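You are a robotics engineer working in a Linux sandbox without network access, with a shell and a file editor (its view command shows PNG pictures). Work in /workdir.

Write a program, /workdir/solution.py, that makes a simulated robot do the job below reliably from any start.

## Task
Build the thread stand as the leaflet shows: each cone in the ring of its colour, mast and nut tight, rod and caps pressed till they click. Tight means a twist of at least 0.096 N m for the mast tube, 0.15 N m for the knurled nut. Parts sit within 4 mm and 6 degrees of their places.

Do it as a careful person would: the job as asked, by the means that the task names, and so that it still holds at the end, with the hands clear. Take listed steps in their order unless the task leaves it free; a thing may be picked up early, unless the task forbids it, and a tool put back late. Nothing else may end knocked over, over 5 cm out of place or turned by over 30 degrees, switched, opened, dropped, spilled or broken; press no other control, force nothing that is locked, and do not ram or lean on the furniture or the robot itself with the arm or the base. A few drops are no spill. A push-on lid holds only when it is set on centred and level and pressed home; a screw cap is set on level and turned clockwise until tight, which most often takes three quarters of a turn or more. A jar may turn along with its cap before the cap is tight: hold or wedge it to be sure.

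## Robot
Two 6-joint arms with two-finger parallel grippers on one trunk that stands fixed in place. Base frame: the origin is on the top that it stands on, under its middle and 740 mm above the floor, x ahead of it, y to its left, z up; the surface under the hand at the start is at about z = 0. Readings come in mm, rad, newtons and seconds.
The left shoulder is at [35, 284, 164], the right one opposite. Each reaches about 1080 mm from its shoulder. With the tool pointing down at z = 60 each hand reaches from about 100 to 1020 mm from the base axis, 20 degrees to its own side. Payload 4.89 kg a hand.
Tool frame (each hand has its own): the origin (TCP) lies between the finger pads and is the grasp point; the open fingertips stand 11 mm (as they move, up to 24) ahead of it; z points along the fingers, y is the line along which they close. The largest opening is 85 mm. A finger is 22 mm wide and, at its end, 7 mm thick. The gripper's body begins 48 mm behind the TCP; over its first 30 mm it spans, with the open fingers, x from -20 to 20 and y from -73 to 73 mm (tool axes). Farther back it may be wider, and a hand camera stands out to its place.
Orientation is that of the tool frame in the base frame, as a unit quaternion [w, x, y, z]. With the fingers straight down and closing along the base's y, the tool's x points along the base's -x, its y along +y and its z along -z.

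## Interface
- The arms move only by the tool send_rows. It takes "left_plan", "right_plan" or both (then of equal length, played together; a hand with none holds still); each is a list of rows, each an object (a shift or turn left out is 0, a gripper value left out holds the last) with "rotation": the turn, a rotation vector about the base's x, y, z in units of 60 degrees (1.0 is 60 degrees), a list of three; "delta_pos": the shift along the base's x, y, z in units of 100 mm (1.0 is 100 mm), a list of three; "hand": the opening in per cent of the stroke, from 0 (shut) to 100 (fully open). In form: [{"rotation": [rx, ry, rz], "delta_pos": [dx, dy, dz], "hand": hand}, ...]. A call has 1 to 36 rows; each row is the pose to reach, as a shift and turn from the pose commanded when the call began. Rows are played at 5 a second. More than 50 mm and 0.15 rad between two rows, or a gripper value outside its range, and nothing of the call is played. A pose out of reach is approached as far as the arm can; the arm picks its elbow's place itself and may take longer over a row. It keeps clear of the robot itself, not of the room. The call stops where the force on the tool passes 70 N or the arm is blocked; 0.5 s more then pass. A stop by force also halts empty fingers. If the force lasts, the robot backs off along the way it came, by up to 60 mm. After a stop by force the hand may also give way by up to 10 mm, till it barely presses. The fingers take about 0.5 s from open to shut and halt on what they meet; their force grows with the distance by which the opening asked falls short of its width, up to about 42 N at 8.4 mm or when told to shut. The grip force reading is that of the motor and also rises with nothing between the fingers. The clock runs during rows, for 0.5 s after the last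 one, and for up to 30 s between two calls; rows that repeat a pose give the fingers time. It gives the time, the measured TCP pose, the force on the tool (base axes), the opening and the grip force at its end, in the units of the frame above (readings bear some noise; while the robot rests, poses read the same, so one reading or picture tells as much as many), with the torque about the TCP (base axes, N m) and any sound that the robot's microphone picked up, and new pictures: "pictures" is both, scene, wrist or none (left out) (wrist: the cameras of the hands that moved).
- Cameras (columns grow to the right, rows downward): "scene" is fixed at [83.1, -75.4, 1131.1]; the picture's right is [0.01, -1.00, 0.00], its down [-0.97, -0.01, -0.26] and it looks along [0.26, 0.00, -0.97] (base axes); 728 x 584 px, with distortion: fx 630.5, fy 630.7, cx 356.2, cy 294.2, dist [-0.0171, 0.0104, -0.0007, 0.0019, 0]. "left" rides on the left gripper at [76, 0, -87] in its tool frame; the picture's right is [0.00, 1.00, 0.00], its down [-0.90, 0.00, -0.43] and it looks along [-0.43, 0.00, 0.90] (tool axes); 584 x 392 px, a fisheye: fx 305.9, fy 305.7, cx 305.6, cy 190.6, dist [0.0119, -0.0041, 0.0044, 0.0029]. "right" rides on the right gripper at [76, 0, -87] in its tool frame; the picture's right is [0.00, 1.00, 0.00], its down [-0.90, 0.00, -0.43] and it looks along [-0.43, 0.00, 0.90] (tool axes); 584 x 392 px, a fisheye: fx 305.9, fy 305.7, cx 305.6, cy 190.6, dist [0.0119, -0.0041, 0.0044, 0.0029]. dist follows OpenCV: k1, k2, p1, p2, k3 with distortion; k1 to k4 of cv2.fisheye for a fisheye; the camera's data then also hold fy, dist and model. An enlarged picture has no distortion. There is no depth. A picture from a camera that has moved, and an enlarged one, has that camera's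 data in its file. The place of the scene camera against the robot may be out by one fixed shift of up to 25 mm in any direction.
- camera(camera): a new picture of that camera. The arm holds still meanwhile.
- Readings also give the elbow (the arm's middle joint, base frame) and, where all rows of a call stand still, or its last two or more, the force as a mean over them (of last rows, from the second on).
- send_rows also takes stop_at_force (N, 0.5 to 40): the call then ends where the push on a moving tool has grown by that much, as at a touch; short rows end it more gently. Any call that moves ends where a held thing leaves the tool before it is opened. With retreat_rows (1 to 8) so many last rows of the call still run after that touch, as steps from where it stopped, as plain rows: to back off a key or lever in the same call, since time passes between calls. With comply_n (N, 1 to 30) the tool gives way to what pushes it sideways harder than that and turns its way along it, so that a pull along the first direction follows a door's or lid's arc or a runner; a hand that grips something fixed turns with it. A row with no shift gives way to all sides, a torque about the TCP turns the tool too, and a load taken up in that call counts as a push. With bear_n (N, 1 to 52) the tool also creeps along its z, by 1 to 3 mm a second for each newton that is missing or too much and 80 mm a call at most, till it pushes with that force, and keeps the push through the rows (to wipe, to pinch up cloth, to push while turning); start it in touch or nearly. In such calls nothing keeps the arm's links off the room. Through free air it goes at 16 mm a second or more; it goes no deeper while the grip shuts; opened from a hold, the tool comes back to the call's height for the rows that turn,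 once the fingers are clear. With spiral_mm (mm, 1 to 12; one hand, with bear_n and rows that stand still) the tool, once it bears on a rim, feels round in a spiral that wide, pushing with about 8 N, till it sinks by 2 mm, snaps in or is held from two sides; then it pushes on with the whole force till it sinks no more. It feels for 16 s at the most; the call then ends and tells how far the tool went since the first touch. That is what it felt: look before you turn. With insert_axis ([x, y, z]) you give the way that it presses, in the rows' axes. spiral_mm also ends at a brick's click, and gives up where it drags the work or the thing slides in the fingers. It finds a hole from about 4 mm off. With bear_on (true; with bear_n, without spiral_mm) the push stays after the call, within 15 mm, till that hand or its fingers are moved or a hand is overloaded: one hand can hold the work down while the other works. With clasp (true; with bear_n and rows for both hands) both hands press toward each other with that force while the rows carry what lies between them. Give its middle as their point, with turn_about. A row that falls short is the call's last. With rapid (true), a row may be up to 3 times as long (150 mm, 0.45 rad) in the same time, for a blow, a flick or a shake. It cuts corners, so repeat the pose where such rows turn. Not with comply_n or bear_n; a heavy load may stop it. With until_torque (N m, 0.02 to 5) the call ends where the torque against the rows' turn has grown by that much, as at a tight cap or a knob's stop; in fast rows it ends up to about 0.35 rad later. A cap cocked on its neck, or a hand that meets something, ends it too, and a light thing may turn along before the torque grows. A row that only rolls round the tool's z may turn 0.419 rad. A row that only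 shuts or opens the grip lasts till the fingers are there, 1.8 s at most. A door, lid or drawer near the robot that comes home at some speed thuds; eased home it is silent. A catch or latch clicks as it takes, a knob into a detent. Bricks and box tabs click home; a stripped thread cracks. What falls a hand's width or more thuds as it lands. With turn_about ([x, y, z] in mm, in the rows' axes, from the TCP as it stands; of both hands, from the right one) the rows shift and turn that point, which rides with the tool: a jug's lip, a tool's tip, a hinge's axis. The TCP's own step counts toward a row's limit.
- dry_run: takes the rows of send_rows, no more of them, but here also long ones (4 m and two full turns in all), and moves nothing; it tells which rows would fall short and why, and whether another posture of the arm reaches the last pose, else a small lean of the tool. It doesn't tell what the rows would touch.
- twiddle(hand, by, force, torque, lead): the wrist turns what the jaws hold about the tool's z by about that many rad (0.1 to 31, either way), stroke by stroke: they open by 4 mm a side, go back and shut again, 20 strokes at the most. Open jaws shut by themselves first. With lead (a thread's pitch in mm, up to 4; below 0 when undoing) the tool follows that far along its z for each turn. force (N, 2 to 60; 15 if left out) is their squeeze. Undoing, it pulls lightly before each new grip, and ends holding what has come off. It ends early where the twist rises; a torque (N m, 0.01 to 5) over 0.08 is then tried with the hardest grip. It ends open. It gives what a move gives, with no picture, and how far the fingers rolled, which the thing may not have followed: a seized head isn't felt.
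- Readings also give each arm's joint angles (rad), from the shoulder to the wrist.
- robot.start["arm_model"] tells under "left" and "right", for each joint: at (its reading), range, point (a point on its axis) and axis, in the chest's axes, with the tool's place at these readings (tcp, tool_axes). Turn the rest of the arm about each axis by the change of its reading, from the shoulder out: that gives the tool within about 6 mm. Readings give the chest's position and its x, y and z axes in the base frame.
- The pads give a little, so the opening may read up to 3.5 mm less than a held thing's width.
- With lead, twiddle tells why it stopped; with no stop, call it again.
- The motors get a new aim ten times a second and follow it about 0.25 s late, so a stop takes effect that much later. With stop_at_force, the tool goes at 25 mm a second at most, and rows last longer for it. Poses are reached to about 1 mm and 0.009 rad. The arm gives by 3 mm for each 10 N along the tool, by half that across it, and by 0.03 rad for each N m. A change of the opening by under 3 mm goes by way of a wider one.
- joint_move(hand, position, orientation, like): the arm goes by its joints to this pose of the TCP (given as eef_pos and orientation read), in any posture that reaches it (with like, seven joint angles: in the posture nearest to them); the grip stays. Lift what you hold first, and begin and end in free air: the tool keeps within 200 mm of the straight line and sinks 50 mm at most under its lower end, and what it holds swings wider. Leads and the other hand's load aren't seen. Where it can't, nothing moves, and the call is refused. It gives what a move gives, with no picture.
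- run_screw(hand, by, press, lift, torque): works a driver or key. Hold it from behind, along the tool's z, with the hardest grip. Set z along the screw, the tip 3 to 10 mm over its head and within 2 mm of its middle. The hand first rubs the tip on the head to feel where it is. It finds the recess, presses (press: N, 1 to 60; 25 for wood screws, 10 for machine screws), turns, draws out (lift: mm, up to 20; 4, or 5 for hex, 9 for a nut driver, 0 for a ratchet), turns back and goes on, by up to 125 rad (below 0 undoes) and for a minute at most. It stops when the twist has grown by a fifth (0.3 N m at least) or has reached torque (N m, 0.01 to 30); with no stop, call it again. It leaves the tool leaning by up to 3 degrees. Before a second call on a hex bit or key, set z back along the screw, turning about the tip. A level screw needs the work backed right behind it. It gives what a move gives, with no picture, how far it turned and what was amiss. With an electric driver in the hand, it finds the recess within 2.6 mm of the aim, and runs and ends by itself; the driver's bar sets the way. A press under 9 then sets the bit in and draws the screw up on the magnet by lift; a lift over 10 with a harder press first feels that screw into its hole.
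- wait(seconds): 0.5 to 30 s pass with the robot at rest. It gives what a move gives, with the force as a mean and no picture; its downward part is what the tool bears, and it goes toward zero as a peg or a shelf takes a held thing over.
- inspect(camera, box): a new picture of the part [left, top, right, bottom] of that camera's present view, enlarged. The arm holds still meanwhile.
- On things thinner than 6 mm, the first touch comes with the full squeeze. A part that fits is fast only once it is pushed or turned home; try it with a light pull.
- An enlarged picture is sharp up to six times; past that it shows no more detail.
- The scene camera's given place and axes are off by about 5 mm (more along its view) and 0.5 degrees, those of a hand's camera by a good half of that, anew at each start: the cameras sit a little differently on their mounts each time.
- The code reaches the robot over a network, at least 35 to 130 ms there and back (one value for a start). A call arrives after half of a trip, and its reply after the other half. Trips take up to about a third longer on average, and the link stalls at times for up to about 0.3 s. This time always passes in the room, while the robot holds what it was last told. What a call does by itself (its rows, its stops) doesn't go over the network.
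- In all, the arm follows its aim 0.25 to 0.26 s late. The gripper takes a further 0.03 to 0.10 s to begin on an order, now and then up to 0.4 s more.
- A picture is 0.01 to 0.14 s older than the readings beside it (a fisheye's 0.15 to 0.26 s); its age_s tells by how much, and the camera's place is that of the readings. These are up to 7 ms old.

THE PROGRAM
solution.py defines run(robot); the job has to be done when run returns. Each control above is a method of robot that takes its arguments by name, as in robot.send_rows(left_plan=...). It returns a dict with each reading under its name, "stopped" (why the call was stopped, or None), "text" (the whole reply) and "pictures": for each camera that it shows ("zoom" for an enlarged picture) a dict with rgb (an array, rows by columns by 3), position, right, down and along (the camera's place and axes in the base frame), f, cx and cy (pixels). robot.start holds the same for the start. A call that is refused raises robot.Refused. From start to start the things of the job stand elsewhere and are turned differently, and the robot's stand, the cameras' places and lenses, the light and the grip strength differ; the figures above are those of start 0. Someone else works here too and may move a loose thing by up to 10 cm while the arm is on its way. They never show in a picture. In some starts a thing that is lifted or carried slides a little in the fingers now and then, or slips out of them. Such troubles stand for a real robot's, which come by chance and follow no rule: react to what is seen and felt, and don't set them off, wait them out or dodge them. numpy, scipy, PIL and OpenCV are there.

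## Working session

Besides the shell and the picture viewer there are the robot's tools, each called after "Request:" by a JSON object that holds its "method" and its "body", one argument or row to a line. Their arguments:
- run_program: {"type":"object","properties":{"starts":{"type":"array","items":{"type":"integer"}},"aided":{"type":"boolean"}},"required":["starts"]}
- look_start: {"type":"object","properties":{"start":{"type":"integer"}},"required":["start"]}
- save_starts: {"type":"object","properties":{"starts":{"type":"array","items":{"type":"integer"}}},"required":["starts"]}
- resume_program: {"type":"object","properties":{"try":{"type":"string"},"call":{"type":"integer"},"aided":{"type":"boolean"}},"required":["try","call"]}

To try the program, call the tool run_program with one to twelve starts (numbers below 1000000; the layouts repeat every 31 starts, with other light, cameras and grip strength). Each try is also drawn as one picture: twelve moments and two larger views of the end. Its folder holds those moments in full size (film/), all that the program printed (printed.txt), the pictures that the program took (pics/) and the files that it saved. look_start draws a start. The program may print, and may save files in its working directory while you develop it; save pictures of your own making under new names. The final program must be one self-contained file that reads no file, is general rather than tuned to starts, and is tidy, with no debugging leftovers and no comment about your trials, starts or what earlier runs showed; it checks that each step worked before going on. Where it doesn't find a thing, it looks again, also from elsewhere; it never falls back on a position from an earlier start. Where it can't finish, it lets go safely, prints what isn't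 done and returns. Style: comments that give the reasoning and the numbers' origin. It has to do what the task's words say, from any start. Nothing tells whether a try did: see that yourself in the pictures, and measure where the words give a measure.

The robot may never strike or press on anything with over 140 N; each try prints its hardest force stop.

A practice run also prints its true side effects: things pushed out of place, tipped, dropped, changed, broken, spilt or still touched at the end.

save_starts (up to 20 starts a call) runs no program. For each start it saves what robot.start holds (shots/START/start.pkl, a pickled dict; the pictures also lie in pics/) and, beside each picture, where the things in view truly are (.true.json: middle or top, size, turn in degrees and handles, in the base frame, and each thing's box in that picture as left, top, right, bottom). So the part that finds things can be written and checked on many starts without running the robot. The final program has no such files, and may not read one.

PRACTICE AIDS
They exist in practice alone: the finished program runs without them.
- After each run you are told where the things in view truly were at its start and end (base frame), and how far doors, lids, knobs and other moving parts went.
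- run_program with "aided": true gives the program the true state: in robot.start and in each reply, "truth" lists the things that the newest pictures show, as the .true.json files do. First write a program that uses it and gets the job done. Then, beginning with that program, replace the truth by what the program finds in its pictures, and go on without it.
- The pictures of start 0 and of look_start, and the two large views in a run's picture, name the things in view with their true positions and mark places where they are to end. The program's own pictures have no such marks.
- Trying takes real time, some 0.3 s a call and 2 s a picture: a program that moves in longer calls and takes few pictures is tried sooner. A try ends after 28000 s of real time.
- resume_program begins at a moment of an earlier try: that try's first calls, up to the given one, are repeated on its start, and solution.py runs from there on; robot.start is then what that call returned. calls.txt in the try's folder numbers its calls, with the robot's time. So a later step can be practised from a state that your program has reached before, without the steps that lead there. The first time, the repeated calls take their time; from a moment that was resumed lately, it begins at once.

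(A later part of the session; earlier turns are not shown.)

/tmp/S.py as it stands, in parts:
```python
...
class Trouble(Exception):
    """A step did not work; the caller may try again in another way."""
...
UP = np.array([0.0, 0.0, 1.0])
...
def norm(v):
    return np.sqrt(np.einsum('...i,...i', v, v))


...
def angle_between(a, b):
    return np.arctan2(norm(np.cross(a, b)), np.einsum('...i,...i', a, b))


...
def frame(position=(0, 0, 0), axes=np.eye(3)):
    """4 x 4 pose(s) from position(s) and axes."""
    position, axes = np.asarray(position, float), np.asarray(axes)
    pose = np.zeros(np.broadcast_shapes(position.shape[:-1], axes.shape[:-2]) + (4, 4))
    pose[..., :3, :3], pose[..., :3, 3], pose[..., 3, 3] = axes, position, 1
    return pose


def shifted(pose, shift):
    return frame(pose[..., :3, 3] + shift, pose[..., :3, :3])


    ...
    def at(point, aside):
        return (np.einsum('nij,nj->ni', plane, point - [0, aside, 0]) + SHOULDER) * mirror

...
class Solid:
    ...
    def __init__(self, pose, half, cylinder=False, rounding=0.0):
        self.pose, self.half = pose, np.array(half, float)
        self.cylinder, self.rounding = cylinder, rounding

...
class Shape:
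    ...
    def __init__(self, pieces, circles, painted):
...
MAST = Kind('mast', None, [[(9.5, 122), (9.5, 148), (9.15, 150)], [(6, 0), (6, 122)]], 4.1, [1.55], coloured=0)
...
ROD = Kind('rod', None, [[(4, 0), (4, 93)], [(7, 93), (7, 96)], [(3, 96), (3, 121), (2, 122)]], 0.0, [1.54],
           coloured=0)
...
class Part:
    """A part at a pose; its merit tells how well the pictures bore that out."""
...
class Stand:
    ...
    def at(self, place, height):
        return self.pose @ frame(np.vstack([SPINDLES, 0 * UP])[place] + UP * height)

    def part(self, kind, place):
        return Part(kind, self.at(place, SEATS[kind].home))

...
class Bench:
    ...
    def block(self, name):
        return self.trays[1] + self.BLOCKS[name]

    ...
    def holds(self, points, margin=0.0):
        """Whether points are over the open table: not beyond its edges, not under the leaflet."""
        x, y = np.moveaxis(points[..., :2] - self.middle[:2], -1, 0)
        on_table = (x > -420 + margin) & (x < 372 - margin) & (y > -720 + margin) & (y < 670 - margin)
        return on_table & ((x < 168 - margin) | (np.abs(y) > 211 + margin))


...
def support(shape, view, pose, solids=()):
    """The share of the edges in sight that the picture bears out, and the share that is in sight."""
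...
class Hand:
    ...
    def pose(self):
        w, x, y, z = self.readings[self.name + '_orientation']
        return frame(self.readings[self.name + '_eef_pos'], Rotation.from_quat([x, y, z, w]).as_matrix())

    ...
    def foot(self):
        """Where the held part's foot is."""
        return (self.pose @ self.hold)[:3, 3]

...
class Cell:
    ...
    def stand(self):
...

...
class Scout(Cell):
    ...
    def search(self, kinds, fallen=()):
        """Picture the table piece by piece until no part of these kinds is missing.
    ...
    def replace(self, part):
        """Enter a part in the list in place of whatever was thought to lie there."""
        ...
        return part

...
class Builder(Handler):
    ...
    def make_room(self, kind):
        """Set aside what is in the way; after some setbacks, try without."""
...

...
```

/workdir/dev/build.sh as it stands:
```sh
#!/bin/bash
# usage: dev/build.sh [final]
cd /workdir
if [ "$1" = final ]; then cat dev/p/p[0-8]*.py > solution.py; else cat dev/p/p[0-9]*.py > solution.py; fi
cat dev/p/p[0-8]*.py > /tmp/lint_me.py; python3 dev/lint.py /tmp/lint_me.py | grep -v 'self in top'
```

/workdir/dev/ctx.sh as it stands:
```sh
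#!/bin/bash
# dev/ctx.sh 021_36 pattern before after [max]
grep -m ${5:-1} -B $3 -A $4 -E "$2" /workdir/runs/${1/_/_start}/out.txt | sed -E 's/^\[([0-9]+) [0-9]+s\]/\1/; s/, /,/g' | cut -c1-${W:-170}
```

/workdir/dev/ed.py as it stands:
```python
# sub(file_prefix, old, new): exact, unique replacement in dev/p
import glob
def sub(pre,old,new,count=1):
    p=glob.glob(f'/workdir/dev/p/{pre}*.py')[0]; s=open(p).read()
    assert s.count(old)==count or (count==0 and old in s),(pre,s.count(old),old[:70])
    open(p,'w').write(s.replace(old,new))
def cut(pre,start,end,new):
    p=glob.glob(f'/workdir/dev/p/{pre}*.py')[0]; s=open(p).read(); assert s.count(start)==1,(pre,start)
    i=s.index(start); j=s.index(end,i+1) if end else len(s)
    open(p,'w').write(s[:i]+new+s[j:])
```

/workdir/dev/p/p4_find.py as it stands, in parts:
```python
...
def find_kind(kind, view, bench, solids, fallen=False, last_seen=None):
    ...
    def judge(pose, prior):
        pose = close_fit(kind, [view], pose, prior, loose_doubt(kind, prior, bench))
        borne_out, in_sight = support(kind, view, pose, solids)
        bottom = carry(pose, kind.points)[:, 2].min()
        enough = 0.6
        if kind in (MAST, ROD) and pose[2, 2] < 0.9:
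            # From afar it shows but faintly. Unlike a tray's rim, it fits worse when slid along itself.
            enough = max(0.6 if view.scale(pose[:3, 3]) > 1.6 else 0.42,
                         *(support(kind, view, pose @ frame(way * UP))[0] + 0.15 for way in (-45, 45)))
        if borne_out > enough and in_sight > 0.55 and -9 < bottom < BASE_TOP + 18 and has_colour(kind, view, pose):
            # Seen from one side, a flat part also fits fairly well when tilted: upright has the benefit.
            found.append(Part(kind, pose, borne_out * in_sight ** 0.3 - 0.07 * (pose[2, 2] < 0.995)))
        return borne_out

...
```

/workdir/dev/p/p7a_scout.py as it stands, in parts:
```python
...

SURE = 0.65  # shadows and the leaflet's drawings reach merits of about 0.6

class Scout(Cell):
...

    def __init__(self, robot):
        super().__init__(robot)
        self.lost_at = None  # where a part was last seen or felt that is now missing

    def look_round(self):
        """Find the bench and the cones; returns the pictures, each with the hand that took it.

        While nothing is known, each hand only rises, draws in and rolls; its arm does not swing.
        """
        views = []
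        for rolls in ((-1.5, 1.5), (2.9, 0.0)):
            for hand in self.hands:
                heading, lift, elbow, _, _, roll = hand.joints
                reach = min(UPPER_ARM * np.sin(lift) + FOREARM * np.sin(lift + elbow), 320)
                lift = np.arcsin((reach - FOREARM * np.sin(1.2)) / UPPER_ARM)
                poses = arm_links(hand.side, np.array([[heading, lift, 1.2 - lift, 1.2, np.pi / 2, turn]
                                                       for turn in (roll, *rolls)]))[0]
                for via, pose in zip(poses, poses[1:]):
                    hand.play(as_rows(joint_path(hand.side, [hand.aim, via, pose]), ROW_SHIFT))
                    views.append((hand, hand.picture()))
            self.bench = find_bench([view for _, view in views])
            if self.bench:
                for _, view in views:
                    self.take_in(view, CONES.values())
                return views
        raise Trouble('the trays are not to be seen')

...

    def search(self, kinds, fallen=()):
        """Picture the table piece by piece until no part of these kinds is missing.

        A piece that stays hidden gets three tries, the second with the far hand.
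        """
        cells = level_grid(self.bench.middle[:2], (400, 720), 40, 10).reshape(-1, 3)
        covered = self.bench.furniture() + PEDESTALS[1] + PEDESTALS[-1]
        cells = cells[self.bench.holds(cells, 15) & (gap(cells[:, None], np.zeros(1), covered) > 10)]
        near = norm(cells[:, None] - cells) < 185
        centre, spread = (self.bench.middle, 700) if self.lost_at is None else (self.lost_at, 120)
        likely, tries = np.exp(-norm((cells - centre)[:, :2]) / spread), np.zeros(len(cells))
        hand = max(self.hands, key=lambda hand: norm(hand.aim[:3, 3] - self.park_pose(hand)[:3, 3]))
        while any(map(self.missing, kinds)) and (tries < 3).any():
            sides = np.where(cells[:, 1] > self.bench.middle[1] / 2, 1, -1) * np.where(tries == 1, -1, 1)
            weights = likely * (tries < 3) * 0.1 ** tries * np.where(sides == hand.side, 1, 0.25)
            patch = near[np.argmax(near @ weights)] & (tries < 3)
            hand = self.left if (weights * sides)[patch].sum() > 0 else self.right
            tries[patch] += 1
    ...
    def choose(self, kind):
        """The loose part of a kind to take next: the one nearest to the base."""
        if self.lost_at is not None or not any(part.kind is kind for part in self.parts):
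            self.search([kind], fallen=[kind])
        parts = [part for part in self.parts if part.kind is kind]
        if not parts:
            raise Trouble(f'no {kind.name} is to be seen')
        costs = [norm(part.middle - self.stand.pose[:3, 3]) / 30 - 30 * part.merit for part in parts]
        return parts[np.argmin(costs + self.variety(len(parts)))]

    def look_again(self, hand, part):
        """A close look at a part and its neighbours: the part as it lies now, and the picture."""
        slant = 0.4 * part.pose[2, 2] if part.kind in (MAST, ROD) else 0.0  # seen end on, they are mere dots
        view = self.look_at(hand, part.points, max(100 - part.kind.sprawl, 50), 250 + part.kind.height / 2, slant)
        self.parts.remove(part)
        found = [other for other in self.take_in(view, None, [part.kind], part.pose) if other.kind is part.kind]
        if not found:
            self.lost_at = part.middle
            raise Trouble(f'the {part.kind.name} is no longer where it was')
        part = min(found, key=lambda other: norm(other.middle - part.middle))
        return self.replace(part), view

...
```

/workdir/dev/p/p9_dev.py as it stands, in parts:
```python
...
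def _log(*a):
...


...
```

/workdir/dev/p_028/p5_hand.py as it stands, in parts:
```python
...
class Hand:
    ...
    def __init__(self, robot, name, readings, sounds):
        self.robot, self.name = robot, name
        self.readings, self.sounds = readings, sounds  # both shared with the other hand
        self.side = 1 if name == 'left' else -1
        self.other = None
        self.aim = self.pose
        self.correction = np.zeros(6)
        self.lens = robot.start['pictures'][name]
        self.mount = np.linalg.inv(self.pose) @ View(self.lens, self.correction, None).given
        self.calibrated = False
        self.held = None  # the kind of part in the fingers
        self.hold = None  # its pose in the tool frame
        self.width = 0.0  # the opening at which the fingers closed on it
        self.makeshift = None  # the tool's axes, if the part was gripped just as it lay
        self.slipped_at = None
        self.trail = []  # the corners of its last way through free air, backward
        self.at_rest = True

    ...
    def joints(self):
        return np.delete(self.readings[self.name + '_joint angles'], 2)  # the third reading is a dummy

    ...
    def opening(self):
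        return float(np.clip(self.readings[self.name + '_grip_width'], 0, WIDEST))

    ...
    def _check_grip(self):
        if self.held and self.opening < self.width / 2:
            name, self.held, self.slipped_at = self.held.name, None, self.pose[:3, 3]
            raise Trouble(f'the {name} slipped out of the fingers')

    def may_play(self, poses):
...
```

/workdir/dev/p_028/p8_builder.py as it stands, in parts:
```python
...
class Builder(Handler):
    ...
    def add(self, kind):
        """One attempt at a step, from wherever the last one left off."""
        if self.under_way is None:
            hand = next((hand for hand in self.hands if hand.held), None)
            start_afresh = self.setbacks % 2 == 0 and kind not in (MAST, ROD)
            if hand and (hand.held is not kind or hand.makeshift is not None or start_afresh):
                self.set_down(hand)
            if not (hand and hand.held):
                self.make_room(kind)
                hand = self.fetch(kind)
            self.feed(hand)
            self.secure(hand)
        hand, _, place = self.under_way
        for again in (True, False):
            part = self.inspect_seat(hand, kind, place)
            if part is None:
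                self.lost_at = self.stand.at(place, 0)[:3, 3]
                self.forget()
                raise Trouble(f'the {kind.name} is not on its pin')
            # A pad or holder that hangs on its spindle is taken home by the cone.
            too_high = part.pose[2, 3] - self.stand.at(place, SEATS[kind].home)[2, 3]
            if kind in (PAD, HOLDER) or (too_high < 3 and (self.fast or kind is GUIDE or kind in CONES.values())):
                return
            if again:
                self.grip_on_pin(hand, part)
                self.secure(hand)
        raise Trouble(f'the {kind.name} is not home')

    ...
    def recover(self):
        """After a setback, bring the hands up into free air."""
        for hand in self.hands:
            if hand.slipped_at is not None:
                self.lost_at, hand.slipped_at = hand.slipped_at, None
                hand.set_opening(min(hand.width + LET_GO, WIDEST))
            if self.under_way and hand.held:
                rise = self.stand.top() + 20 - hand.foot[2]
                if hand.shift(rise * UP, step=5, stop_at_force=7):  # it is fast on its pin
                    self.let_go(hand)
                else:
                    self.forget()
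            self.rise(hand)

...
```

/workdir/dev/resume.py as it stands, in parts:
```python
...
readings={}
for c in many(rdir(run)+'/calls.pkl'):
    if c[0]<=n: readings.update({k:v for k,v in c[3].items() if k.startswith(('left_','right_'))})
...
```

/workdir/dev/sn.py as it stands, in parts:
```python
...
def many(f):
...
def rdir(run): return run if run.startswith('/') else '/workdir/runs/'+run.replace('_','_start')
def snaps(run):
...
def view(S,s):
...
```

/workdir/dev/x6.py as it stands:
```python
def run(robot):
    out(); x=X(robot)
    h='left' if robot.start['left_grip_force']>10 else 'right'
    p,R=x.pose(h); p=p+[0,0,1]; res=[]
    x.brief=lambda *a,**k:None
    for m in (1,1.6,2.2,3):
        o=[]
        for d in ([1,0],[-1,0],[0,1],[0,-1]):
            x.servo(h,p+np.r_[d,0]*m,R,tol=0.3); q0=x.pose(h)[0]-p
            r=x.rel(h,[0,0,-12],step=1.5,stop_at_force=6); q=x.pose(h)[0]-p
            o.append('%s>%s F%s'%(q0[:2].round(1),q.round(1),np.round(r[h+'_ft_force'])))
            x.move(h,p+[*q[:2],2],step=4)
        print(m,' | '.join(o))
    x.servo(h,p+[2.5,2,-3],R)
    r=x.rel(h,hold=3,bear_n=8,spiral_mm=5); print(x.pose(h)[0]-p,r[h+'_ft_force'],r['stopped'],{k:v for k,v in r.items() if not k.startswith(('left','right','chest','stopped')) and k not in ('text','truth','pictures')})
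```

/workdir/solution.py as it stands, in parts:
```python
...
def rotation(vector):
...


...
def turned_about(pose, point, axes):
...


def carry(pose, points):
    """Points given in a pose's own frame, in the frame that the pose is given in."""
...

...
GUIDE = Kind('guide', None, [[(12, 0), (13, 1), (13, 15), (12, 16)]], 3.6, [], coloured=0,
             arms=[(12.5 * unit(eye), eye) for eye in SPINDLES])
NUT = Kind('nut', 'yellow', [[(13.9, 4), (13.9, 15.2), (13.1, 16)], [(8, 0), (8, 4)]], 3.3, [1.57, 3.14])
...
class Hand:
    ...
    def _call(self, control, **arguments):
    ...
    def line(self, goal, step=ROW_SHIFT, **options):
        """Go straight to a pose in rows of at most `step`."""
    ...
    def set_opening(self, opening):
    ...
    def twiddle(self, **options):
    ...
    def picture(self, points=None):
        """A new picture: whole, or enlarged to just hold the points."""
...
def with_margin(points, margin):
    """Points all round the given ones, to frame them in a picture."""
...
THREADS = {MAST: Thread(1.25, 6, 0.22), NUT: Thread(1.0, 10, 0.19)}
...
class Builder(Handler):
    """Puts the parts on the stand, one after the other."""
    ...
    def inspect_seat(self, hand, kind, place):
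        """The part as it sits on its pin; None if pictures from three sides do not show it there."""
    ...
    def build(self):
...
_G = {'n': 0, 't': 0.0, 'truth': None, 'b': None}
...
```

View /tmp/m.png

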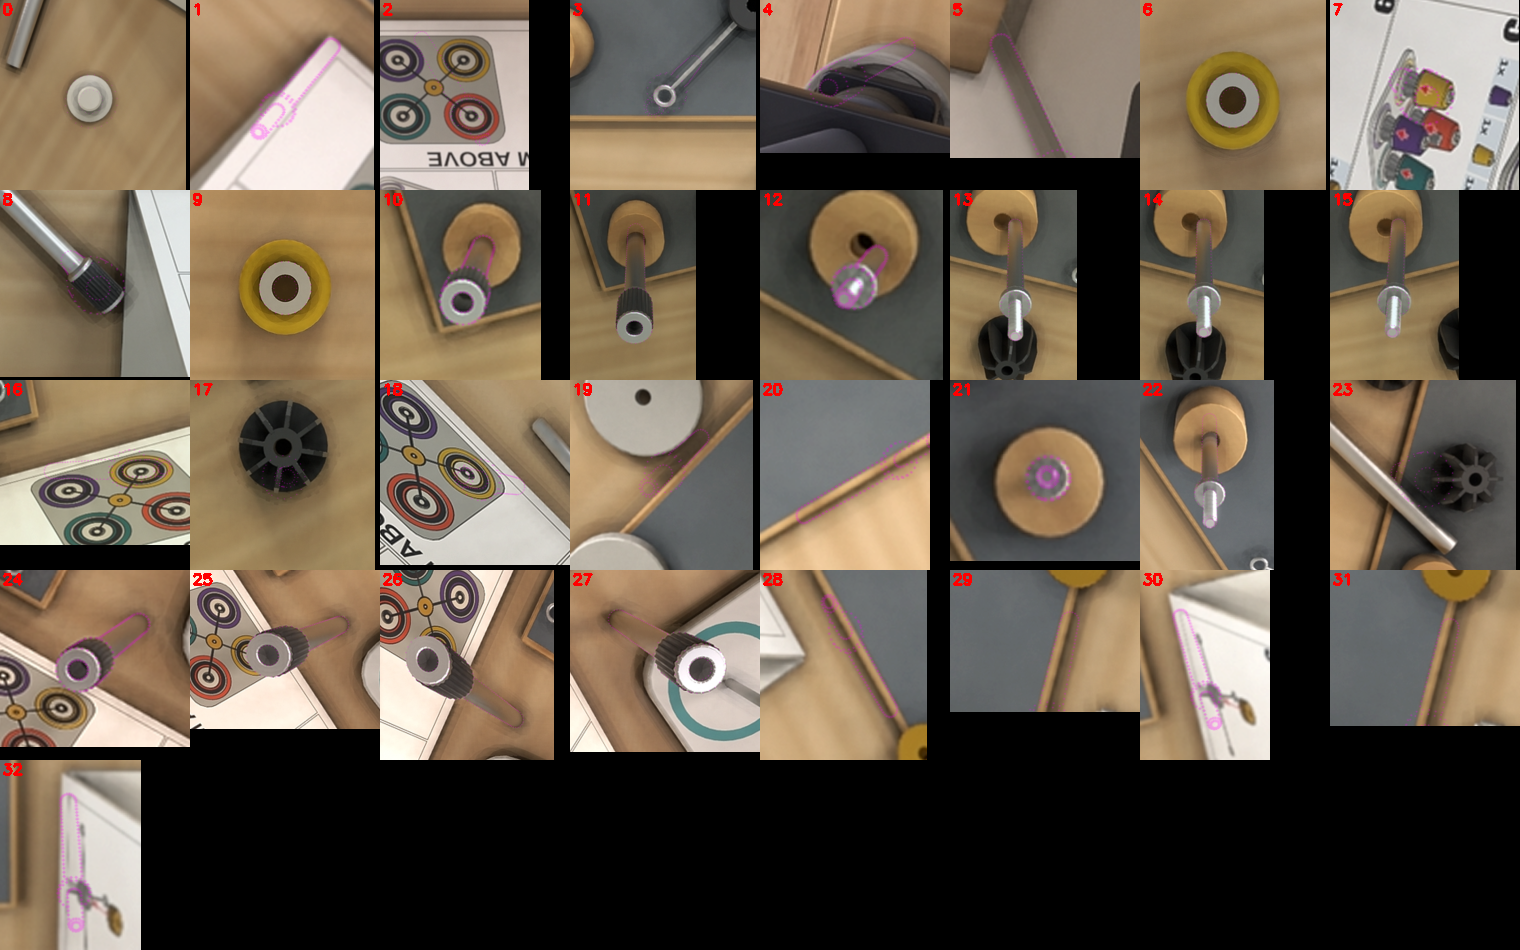

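```bash
cd /workdir; export OMP_NUM_THREADS=1 OPENBLAS_NUM_THREADS=1; python3 - <<'E'
import sys; sys.path.insert(0,'/workdir/dev')
from ed import *
sub('p4','''                         *(support(kind, view, pose @ frame(way * UP))[0] + 0.15 for way in (-45, 45)))
''','''                         *(support(kind, view, pose @ frame(way * UP))[0] + 0.15 for way in (-45, 45)))
        elif kind in (MAST, ROD) and norm(pose[:3, 3] - bench.block(kind.name)) > 35:
            # Away from its block it seldom stands, and from straight above any round thing looks like it.
            enough = 0.8 if bench.holds(pose[:3, 3], 5) and angle_between(view.eye - pose[:3, 3], UP) > 0.1 else 1.0
''')
E
dev/ctx.sh 028_142 "slipped" 12 40 1 | cut -c1-220
```

```text
79 take_in nut[139,55,10] t3 m0.87; purple cone[212,93,50] t0 m0.85; yellow cone[167,322,50] t0 m0.83 
86 take_in holder[155,-243,19] t0 m0.93; cap[312,-115,10] t1 m0.91; cap[262,-189,17] t1 m0.91; guide[426,-169,14] t0 m0.90; holder[346,-331,27] t0 m0.89; mast[467,-364,83
91 take_in cap[597,-309,9] t1 m0.91; rod[466,-293,69] t1 m0.88; mast[466,-362,83] t2 m0.85 
91 search missing [] (cpu 22)
91 plan_grasp yellow cone left c23 lean30 open66 direct=False 
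99 take_in yellow cone[168,322,50] t0 m0.92 
99 plan_grasp yellow cone left c21 lean30 open66 direct=False 
103 pin_down yellow cone[168,322,49] t0 m0.83 d[0.2,0.1,-1.1] 
103 plan_grasp yellow cone left c18 lean30 open66 direct=False 
107 line F8 free short[-1.3,-0.3,-0.5] F[-0.6,0.3,-0.2] 
109 close_on yellow cone w45.3 off[-1.3,-0.4,-0.5] F[0.0,-0.2,1.0] 
111 STOPPED send_rows stopped in row 7 (left hand): the held thing left the tool; the commanded pose is now the measured one
setback: the yellow cone slipped out of the fingers
112 search missing ['yellow cone'] 
112 plan_grasp mast right c4 lean0 open38 direct=True 
114 STOPPED send_rows stopped in row 18 (left hand): the arm was blocked (upper arm on something outside); the commanded pose is now the measured one
116 STOPPED send_rows stopped in row 3 (left hand): the arm was blocked (upper arm on something outside); the commanded pose is now the measured one
setback: the left hand was stopped on its way (stopped in row 3 (left hand): the arm was blocked (upper arm on something outside); the commanded pose is now the measured 
116 plan_grasp mast right c5 lean0 open38 direct=True 
121 take_in mast[469,-363,83] t1 m0.87; rod[468,-293,69] t2 m0.82; cap[598,-309,9] t0 m0.80 
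121 plan_grasp mast right c3 lean1 open38 direct=True 
125 pin_down mast[467,-364,83] t0 m0.88 d[-1.4,-0.3,0.2] 
125 plan_grasp mast right c3 lean0 open38 direct=True 
129 line F8 free short[-0.9,-0.5,-2.0] F[0.5,-0.1,0.5] 
131 close_on mast w16.9 off[-1.1,-0.3,-1.3] F[-0.4,0.4,0.2] 
139 measure_hold m0.86 foot[-0.7,1.3,148.9] d[-0.2,1.3,0.6] axis[-1.0,-0.0] 
140 fit_base 1v s0.96 d[-0.2,1.0,0.6] 
140 measure_pin place 4 d[0.0,0.0,0.0] 
145 line F4 touch short[0.1,-0.2,10.7] F[0.6,-0.7,-0.8] foot z29.5 w16.9 
149 line F4 touch short[0.8,0.6,11.9] F[0.2,-0.3,-0.4] foot z29.4 w16.9 
153 line F4 touch short[0.9,0.4,11.8] F[-1.4,-0.3,-0.5] foot z29.3 w16.9 
157 line F4 touch short[0.8,-1.4,12.0] F[-0.9,0.6,0.0] foot z29.5 w16.9 
161 line F4 touch short[0.3,-0.0,3.2] F[0.3,0.5,-0.1] foot z20.7 w16.9 
161 peck mast True foot-top[0.2,0.6,-10.1] 
162 line F5 touch short[0.3,0.2,6.0] F[0.8,-0.5,0.0] foot z20.7 w16.9 
163 twiddle {'fingers rolled': 12.566,'strokes': 6} z 169.7 M [0.0,0.0,0.0]
164 STOPPED twiddle the twist at the wrist rose to the torque asked for
164 twiddle {'fingers rolled': 12.095,'strokes': 7} z 168.9 M [-0.02,-0.05,0.01]
164 screw True 
170 fit_base 1v s0.95 d[0.0,0.2,0.5] 
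170 inspect_seat mast[376,47,92] t0 m0.89 m0.89 d[-0.0,-0.1,-0.1] yaw0.5 
mast is in place
170 plan_grasp pad left c4 lean0 open75 direct=True 
177 take_in pad[340,234,14] t0 m0.85 
177 plan_grasp pad left c1 lean0 open75 direct=True 
181 pin_down pad[340,234,15] t0 m0.88 d[-0.0,0.1,0.6] 
181 plan_grasp pad left c0 lean0 open75 direct=True 
185 line F8 free short[-0.9,0.7,-0.9] F[-0.4,0.1,0.5] 
187 close_on pad w55.0 off[-1.0,0.7,-0.9] F[0.2,0.1,0.2] 
195 measure_hold m0.87 foot[1.2,0.2,22.6] d[2.5,0.2,0.4] axis[0.5,1.2] 
196 fit_base 1v s0.96 d[0.1,-1.2,-1.0] 
197 measure_pin place 1 d[-0.1,0.1,0.1] 
202 line F4 touch short[-0.3,-0.2,8.9] F[3.8,1.1,-1.9] foot z139.2 w54.2 
```

```bash
cd /workdir; export OMP_NUM_THREADS=1 OPENBLAS_NUM_THREADS=1; python3 - <<'E'
import sys; sys.path.insert(0,'/workdir/dev')
from ed import *
sub('p5','''        self.slipped_at = None
''','''        self.slipped = None  # a part that has left the fingers, as it would stand right under them
''')
sub('p5','''            name, self.held, self.slipped_at = self.held.name, None, self.pose[:3, 3]
            raise Trouble(f'the {name} slipped out of the fingers')
''','''            self.slipped, self.held = Part(self.held, shifted(self.pose @ self.hold, -self.foot[2] * UP)), None
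            raise Trouble(f'the {self.slipped.kind.name} slipped out of the fingers')
''')
cut('p7a','''    def __init__(self, robot):
        super().__init__(robot)
        self.lost_at''','    def look_round','')
sub('p7a','''    def search(self, kinds, fallen=()):''','''    def search(self, kinds, fallen=(), lost_at=None):''')
sub('p7a','''(self.bench.middle, 700) if self.lost_at is None else (self.lost_at, 120)''','''(self.bench.middle, 700) if lost_at is None else (lost_at, 120)''')
cut('p7a','''        self.lost_at = None

    def choose''','''        parts = [part for part in self.parts if part.kind is kind]''','''        self.parts = [part for part in self.parts if part.merit > LOST]

    def lose(self, part):
        """Mark a part as lost; until it has been sought, the arms keep clear of where it was."""
        self.parts = [other for other in self.parts if other is not part] + [Part(part.kind, part.pose, LOST)]

    def seek(self, kind):
        """Look for what was lost, and for a part of the kind if none is known."""
        for lost in [part for part in self.parts if part.merit == LOST]:
            self.search([lost.kind], [lost.kind], lost.middle)
        if not any(part.kind is kind for part in self.parts):
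            self.search([kind], [kind])

    def choose(self, kind):
        """The loose part of a kind to take next: the one nearest to the base."""
''')
sub('p7a','''SURE = 0.65  # shadows and the leaflet's drawings reach merits of about 0.6''','''SURE, LOST = 0.65, 0.0  # merits; shadows and the leaflet's drawings reach about 0.6''')
sub('p7a','''            self.lost_at = part.middle
''','''            self.lose(part)
''',2)
sub('p8','''                self.lost_at = self.stand.at(place, 0)[:3, 3]
''','''                self.lose(self.stand.part(kind, place))
''')
sub('p8','''                self.make_room(kind)
''','''                self.seek(kind)
                self.make_room(kind)
''')
sub('p8','''            if hand.slipped_at is not None:
                self.lost_at, hand.slipped_at = hand.slipped_at, None
''','''            slipped, hand.slipped = hand.slipped, None
            if slipped:
                if not self.under_way:  # else it is looked for on its pin first
                    self.lose(slipped)
''')
E
grep -n "lost_at\|slipped_at" dev/p/*.py dev/droptest.py; W=150 dev/ctx.sh 028_140 "HEARD pop" 8 45 1
```

```text
dev/p/p7a_scout.py:112:    def search(self, kinds, fallen=(), lost_at=None):
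dev/p/p7a_scout.py:121:        centre, spread = (self.bench.middle, 700) if lost_at is None else (lost_at, 120)
907 pin_down nut[426,308,16] t0 m0.83 d[0.1,0.0,-0.0] 
907 plan_grasp nut left c0 lean0 open46 direct=True 
911 line F8 free short[0.5,-0.2,-0.4] F[-0.2,-0.2,-1.0] 
913 close_on nut w27.4 off[0.5,-0.3,-0.4] F[-0.1,-0.7,-0.9] 
920 measure_hold m0.89 foot[0.7,-0.8,28.3] d[0.2,-0.8,0.0] axis[-0.9,1.4] 
921 fit_base 1v s0.99 d[0.5,0.4,-0.1] 
922 measure_pin place 4 d[-0.5,0.2,-0.0] 
926 line F4 touch short[0.6,-0.6,7.0] F[-0.4,-0.2,0.9] foot z262.3 w27.4 
930 HEARD pop Fz -0.7 1.0
930 line F4 touch short[1.1,0.5,6.5] F[-0.4,-0.6,-0.7] foot z260.8 w27.4 
934 line F4 touch short[0.4,-0.2,3.9] F[0.2,0.8,0.5] foot z258.2 w27.4 
934 peck nut True foot-top[0.5,-1.1,-5.1] 
935 line F5 touch short[0.5,-0.3,6.0] F[-0.2,0.0,0.6] foot z258.2 w27.4 
936 twiddle {'fingers rolled': 12.566,'strokes': 6} z 287.1 M [-0.02,0.0,-0.02]
937 twiddle {'fingers rolled': 12.566,'strokes': 6} z 288.0 M [0.02,-0.03,-0.01]
938 twiddle {'fingers rolled': 12.566,'strokes': 6} z 288.1 M [-0.03,0.02,0.0]
939 twiddle {'fingers rolled': 12.566,'strokes': 6} z 288.6 M [0.0,0.02,-0.01]
940 twiddle {'fingers rolled': 12.566,'strokes': 6} z 289.0 M [-0.01,-0.04,0.05]
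940 screw False 
946 fit_base 1v s0.94 d[0.1,-0.2,0.3] 
946 inspect_seat nut[401,123,261] t2 m0.67 m0.67 d[2.0,1.3,-0.5] yaw0.2 
949 line F8 free short[-0.4,0.3,0.7] F[-0.3,0.0,-0.8] 
951 close_on nut w26.0 off[-0.5,0.3,0.9] F[-1.5,-0.3,0.5] 
952 line F5 touch short[0.0,0.4,6.9] F[-1.9,-0.4,0.9] foot z253.0 w26.0 
953 twiddle {'fingers rolled': 12.566,'strokes': 5} z 282.2 M [0.03,0.01,-0.01]
954 HEARD snap Fz 0.2 -0.4
954 twiddle {'fingers rolled': 12.566,'strokes': 5} z 281.5 M [0.02,-0.03,-0.01]
955 twiddle {'fingers rolled': 12.566,'strokes': 5} z 280.3 M [-0.02,-0.02,0.02]
956 twiddle {'fingers rolled': 12.566,'strokes': 5} z 279.4 M [-0.03,0.03,0.0]
957 STOPPED twiddle the twist at the wrist rose to the torque asked for
957 twiddle {'fingers rolled': 1.466,'strokes': 3} z 279.5 M [-0.01,-0.04,-0.05]
960 PROBE nut free (0.0,np.float64(0.325),[0.6,-0.1,0.1]) gripped (0.02,np.float64(0.325),[-1.3,-0.4,0.1])
962 PROBE cmd 0.012 roll -0.011 M 0.07 [-0.4,0.2,-0.2]
964 PROBE cmd 0.024 roll -0.021 M 0.11 [0.8,0.7,-0.6]
966 PROBE cmd 0.036 roll -0.037 M 0.05 [-0.2,-1.0,0.3]
968 PROBE cmd 0.048 roll -0.044 M 0.09 [-0.6,2.8,0.5]
970 PROBE cmd 0.06 roll -0.056 M 0.09 [0.0,0.3,-0.5]
972 PROBE cmd 0.072 roll -0.068 M 0.07 [0.2,-0.1,-0.1]
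974 PROBE cmd 0.084 roll -0.084 M 0.07 [-0.2,-0.1,-0.5]
976 PROBE cmd 0.096 roll -0.093 M 0.06 [-0.3,0.5,0.0]
978 PROBE cmd 0.108 roll -0.107 M -0.02 [0.6,0.1,-0.4]
980 PROBE cmd 0.12 roll -0.116 M 0.02 [0.7,0.2,-4.5]
982 PROBE cmd 0.132 roll -0.13 M 0.02 [-0.4,0.0,-0.5]
984 PROBE cmd 0.144 roll -0.137 M 0.0 [0.4,2.9,-0.3]
986 PROBE cmd 0.156 roll -0.154 M -0.03 [0.2,0.4,-0.6]
987 screw True 
993 fit_base 1v s0.98 d[0.3,0.5,-0.2] 
993 inspect_seat nut[399,121,261] t1 m0.88 m0.88 d[-0.2,0.0,-0.5] yaw-0.4 
nut is in place
998 fit_base 1v s0.98 d[0.0,0.1,-0.1] 
998 inspect_seat guide[399,121,245] t1 m0.80 m0.80 d[-0.3,-0.2,0.1] yaw28.7 
1001 line F8 free short[0.8,1.2,-0.2] F[0.5,0.1,-0.1] 
1003 close_on nut w27.0 off[0.9,0.7,0.2] F[-0.6,-0.2,0.4] 
1006 HEARD pop Fz -0.9 0.4
```

```bash
cd /workdir; export OMP_NUM_THREADS=1 OPENBLAS_NUM_THREADS=1; python3 - <<'E'
import sys; sys.path.insert(0,'/workdir/dev')
from sn import *
for run in ('028_139','028_140','028_141'):
    C=many(rdir(run)+'/calls.pkl')
    for i,c in enumerate(C):
        if c[1]=='twiddle' and c[3].get('stopped'):
            h=c[2]['hand']; print(run,c[0],c[3]['text'][-420:].replace('\n',' | ') if run=='028_139' else '')
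            W=[d for d in C[i+1:i+32] if d[1]=='wait' and d[2]['seconds']==1.5]
            print(' w',[d[3][h+'_grip_width'] for d in W]); print(' M',[d[3][h+'_moment'][2] for d in W]); print(' q',[d[3][h+'_joint angles'][-1] for d in W]); print(' F',[d[3][h+'_grip_force'] for d in W])
E
```

```text
028_139 248 0.17, -0.02] | right_moment: [0.01, 0.0, -0.02] | right_grip_width: 26.4 | right_grip_force: 0.1 | right_joint angles: [0.869, 0.318, 0.0, 1.674, 2.005, 1.567, -0.007] | right_elbow: [138.6, -313.9, 568.1] | chest position: [-0.1, -0.0, 164.1] | chest axes: [[1.0, 0.0, 0.0], [0.0, 1.0, 0.0], [0.0, 0.0, 1.0]] | head pan, tilt: [0.283, 1.058] | fingers rolled: 0.035 | strokes: 2 | stopped: the twist at the wrist rose to the torque asked for
 w [26.4, 17.3, 17.3, 17.5]
 M [-0.03, 0.01, 0.19, 0.28]
 q [-0.007, -0.009, -0.002, 0.009]
 F [0.1, 33.9, 33.7, 33.4]
028_139 1227  -0.1, 0.11] | right_moment: [-0.01, 0.03, 0.0] | right_grip_width: 85.1 | right_grip_force: 0.1 | right_joint angles: [-0.4, -0.501, 0.0, 1.848, 1.347, 1.571, 0.002] | right_elbow: [-126.1, -336.9, 536.4] | chest position: [-0.1, -0.0, 164.1] | chest axes: [[1.0, 0.0, 0.0], [0.0, 1.0, 0.0], [0.0, 0.0, 1.0]] | head pan, tilt: [0.283, 1.058] | fingers rolled: 0.035 | strokes: 2 | stopped: the twist at the wrist rose to the torque asked for
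 w [40.0, 25.8, 25.8, 25.8, 25.8, 25.8, 25.8, 25.8, 25.8, 25.8, 25.8, 25.8, 25.8, 25.8, 25.8]
 M [-0.04, 0.01, 0.08, 0.1, 0.06, 0.09, 0.12, 0.08, 0.02, 0.07, 0.1, 0.09, 0.12, 0.12, 0.11]
 q [0.408, 0.408, 0.401, 0.393, 0.375, 0.368, 0.351, 0.344, 0.328, 0.319, 0.305, 0.298, 0.283, 0.269, 0.262]
 F [0.0, 34.1, 33.5, 33.6, 33.4, 33.9, 33.5, 34.0, 33.9, 33.5, 33.4, 33.5, 33.6, 33.7, 33.8]
028_140 130 
 w [28.8, 17.7, 17.7]
 M [0.03, 0.06, 0.53]
 q [-0.29, -0.291, -0.286]
 F [0.0, 41.8, 42.0]
028_140 957 
 w [39.2, 27.5, 27.5, 27.5, 27.5, 27.5, 27.3, 27.3, 27.3, 27.3, 27.3, 26.5, 26.5, 26.5, 26.5]
 M [0.0, 0.02, 0.07, 0.11, 0.05, 0.09, 0.09, 0.07, 0.07, 0.06, -0.02, 0.02, 0.02, 0.0, -0.03]
 q [0.325, 0.325, 0.314, 0.304, 0.288, 0.281, 0.269, 0.257, 0.241, 0.232, 0.218, 0.209, 0.195, 0.188, 0.171]
 F [0.0, 41.5, 41.9, 42.1, 41.9, 42.0, 41.6, 42.0, 41.8, 42.2, 41.7, 41.9, 41.7, 41.4, 42.4]
028_141 232 
 w [28.0, 17.6, 17.6]
 M [0.0, 0.06, 0.27]
 q [-1.941, -1.944, -1.934]
 F [0.0, 24.0, 23.7]
028_141 1215 
 w [40.4, 26.1, 26.1, 26.1, 26.1, 26.1, 26.1, 26.1, 26.1, 26.1, 26.1, 26.1, 26.1, 26.1, 26.1]
 M [-0.01, -0.02, 0.07, 0.09, 0.07, 0.13, 0.11, 0.1, 0.09, 0.08, 0.09, 0.13, 0.1, 0.16, 0.16]
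 q [0.089, 0.089, 0.084, 0.07, 0.054, 0.049, 0.033, 0.017, 0.012, -0.003, -0.01, -0.026, -0.038, -0.047, -0.063]
 F [0.1, 23.6, 23.7, 23.7, 23.9, 24.3, 23.7, 23.8, 23.5, 23.3, 23.3, 24.0, 23.6, 23.6, 23.4]
```

```bash
cd /workdir; export OMP_NUM_THREADS=1 OPENBLAS_NUM_THREADS=1; python3 - <<'E'
import sys; sys.path.insert(0,'/workdir/dev')
from sn import *
for run in ('028_139','028_141'):
    for s in snaps(run)[-7:]:
        print(run,s['n'],s['who'],[(t['name'],t['centre'],t['yaw']) for t in s['truth'] or [] if any(w in t['name'] for w in('nut','mast','rod','guide'))])
E
sed -i 's/^_TESTS = .*/_TESTS = {}/' dev/p/p9_dev.py
cat > dev/x8.py <<'E'


def _yaws(h):
    r = h._call('camera', camera=h.name)
    r2 = h._call('camera', camera='scene')
    t = {t['name']: t for t in (r2.get('truth') or []) + (r.get('truth') or [])}
    return {n.split()[-1]: (v['centre'][2], v['yaw']) for n, v in t.items() if any(w in n for w in ('nut', 'mast', 'rod', 'guide', 'base'))}


def _run(robot):
    b = Builder(robot)
    b.to_do = [MAST, ROD, GUIDE, NUT]
    screw = Builder.screw

    def probe(h, name, limit):
        def read():
            r = h._call('wait', seconds=1.0)
            return r[h.name + '_moment'][2]
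        h.set_opening(0)
        start, out = h.aim, [read(), read()]
        for k in range(1, 9):
            h.line(turned_about(start, start[:3, 3], rotation(start[:3, 2] * 0.015 * k)))
            out += [h.readings[h.name + '_moment'][2], read()]
            if abs(out[-1]) > limit:
                break
        _log('PROBE', name, 'w', h.opening, out)
        h.set_opening(h.width + 12)
        _log('YAWS after probe', _yaws(h))

    def screwed(b, h):
        kind = h.held
        ok = screw(b, h)
        if ok:
            _log('YAWS', kind.name, _yaws(h))
            if kind is NUT:
                probe(h, 'nut', 0.2)
            for torque in ((0.22, 0.3, 0.38) if kind is MAST else (0.19, 0.19, 0.25, 0.25, 0.32)):
                h.twiddle(by=2.0, force=25, torque=torque, lead=THREADS[kind].pitch)
                _log('YAWS', kind.name, torque, _yaws(h))
                if kind is NUT and torque > 0.2:
                    probe(h, 'nut', 0.2)
        return ok
    Builder.screw = screwed
    Builder.align_guide = lambda *a: None
    b.build()
E
dev/build.sh; cat dev/x8.py >> solution.py
```

```text
028_139 1195 look_again [('thread guide', [340.0, 122.0, 245.0], 88.0)]
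028_139 1199 take [('thread guide', [340.0, 122.0, 245.0], 88.0)]
028_139 1212 look [('thread guide', [340.0, 122.0, 245.0], 88.0)]
028_139 1213 line_up [('thread guide', [340.0, 122.0, 245.0], 88.0)]
028_139 1214 measure_pin [('thread guide', [340.0, 122.0, 245.0], 88.0)]
028_139 1264 inspect_seat [('thread guide', [340.0, 122.0, 245.0], 88.0)]
028_139 1268 inspect_seat [('thread guide', [340.0, 122.0, 245.0], 88.0)]
028_141 1182 look_again [('thread guide', [384.0, 131.0, 245.0], 125.0)]
028_141 1186 take [('thread guide', [384.0, 131.0, 245.0], 125.0)]
028_141 1199 look [('thread guide', [384.0, 131.0, 245.0], 125.0)]
028_141 1200 line_up [('thread guide', [384.0, 131.0, 245.0], 125.0)]
028_141 1201 measure_pin [('thread guide', [384.0, 131.0, 245.0], 125.0)]
028_141 1252 inspect_seat [('thread guide', [384.0, 131.0, 245.0], 125.0)]
028_141 1256 inspect_seat [('thread guide', [384.0, 131.0, 245.0], 125.0)]
long lines: []
```

```bash
cd /workdir; export OMP_NUM_THREADS=1 OPENBLAS_NUM_THREADS=1; python3 - <<'E'
import sys,collections; sys.path.insert(0,'/workdir/dev')
from sn import *
c=collections.Counter(); L=collections.Counter()
for d in sorted(glob.glob('/workdir/runs/02[138]_*')):
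    for s in many(d+'/snaps.pkl'):
        L[len(s['truth'] or [])]+=1
        for t in s['truth'] or []:
            c[t['name']]+=1
print(c,L)
E
```

```text
Counter({'felt pad': 22964, 'cone holder': 22741, 'thread cone': 22717, 'spool cap': 12054, 'thread stand base': 5750, 'thread guide': 5750, 'mast tube': 24}) Counter({16: 5750})
```

```bash
cd /workdir; cat > dev/x8.py <<'E'


def _run(robot):
    b = Builder(robot)
    b.to_do = [MAST, ROD, GUIDE, NUT]
    screw = Builder.screw
    Builder.make_room = lambda *a: None

    def shot(h, home, tag):
        h.set_opening(h.width + 14)
        h.line(home)
        v = h.picture(with_margin(carry(home, UP * 18), 20))
        _pickle.dump(v.__dict__, open(f'shot_{_G["n"]:04d}_{tag}.pkl', 'wb'))

    def probe(h, step, pause):
        def read():
            return h._call('wait', seconds=1.0)[h.name + '_moment'][2]
        h.set_opening(0)
        start, out = h.aim, [read(), read()]
        for k in range(1, int(0.09 / step) + 1):
            h.line(turned_about(start, start[:3, 3], rotation(start[:3, 2] * step * k)))
            out += ['|', h.readings[h.name + '_moment'][2]] + [read() for _ in range(pause)]
            if abs(out[-1]) > 0.25:
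                break
        _log('PROBE w', h.opening, *out)

    def screwed(b, h):
        kind = h.held
        ok = screw(b, h)
        if ok:
            home = h.aim
            shot(h, home, kind.name + '_first')
            for torque in ((0.22, 0.3, 0.38) if kind is MAST else (0.19, 'p', 'p', 0.19, 0.25, 'p', 0.25, 0.32, 'p')):
                if torque == 'p':
                    probe(h, 0.03, 3)
                else:
                    h.twiddle(by=2.0, force=25, torque=torque, lead=THREADS[kind].pitch)
                _log('DID', kind.name, torque)
                shot(h, home, f'{kind.name}_{torque}')
        return ok
    Builder.screw = screwed
    Builder.align_guide = lambda b, h: b.inspect_seat(h, GUIDE, 4)
    b.build()
E
dev/build.sh; cat dev/x8.py >> solution.py
```

```text
long lines: []
```

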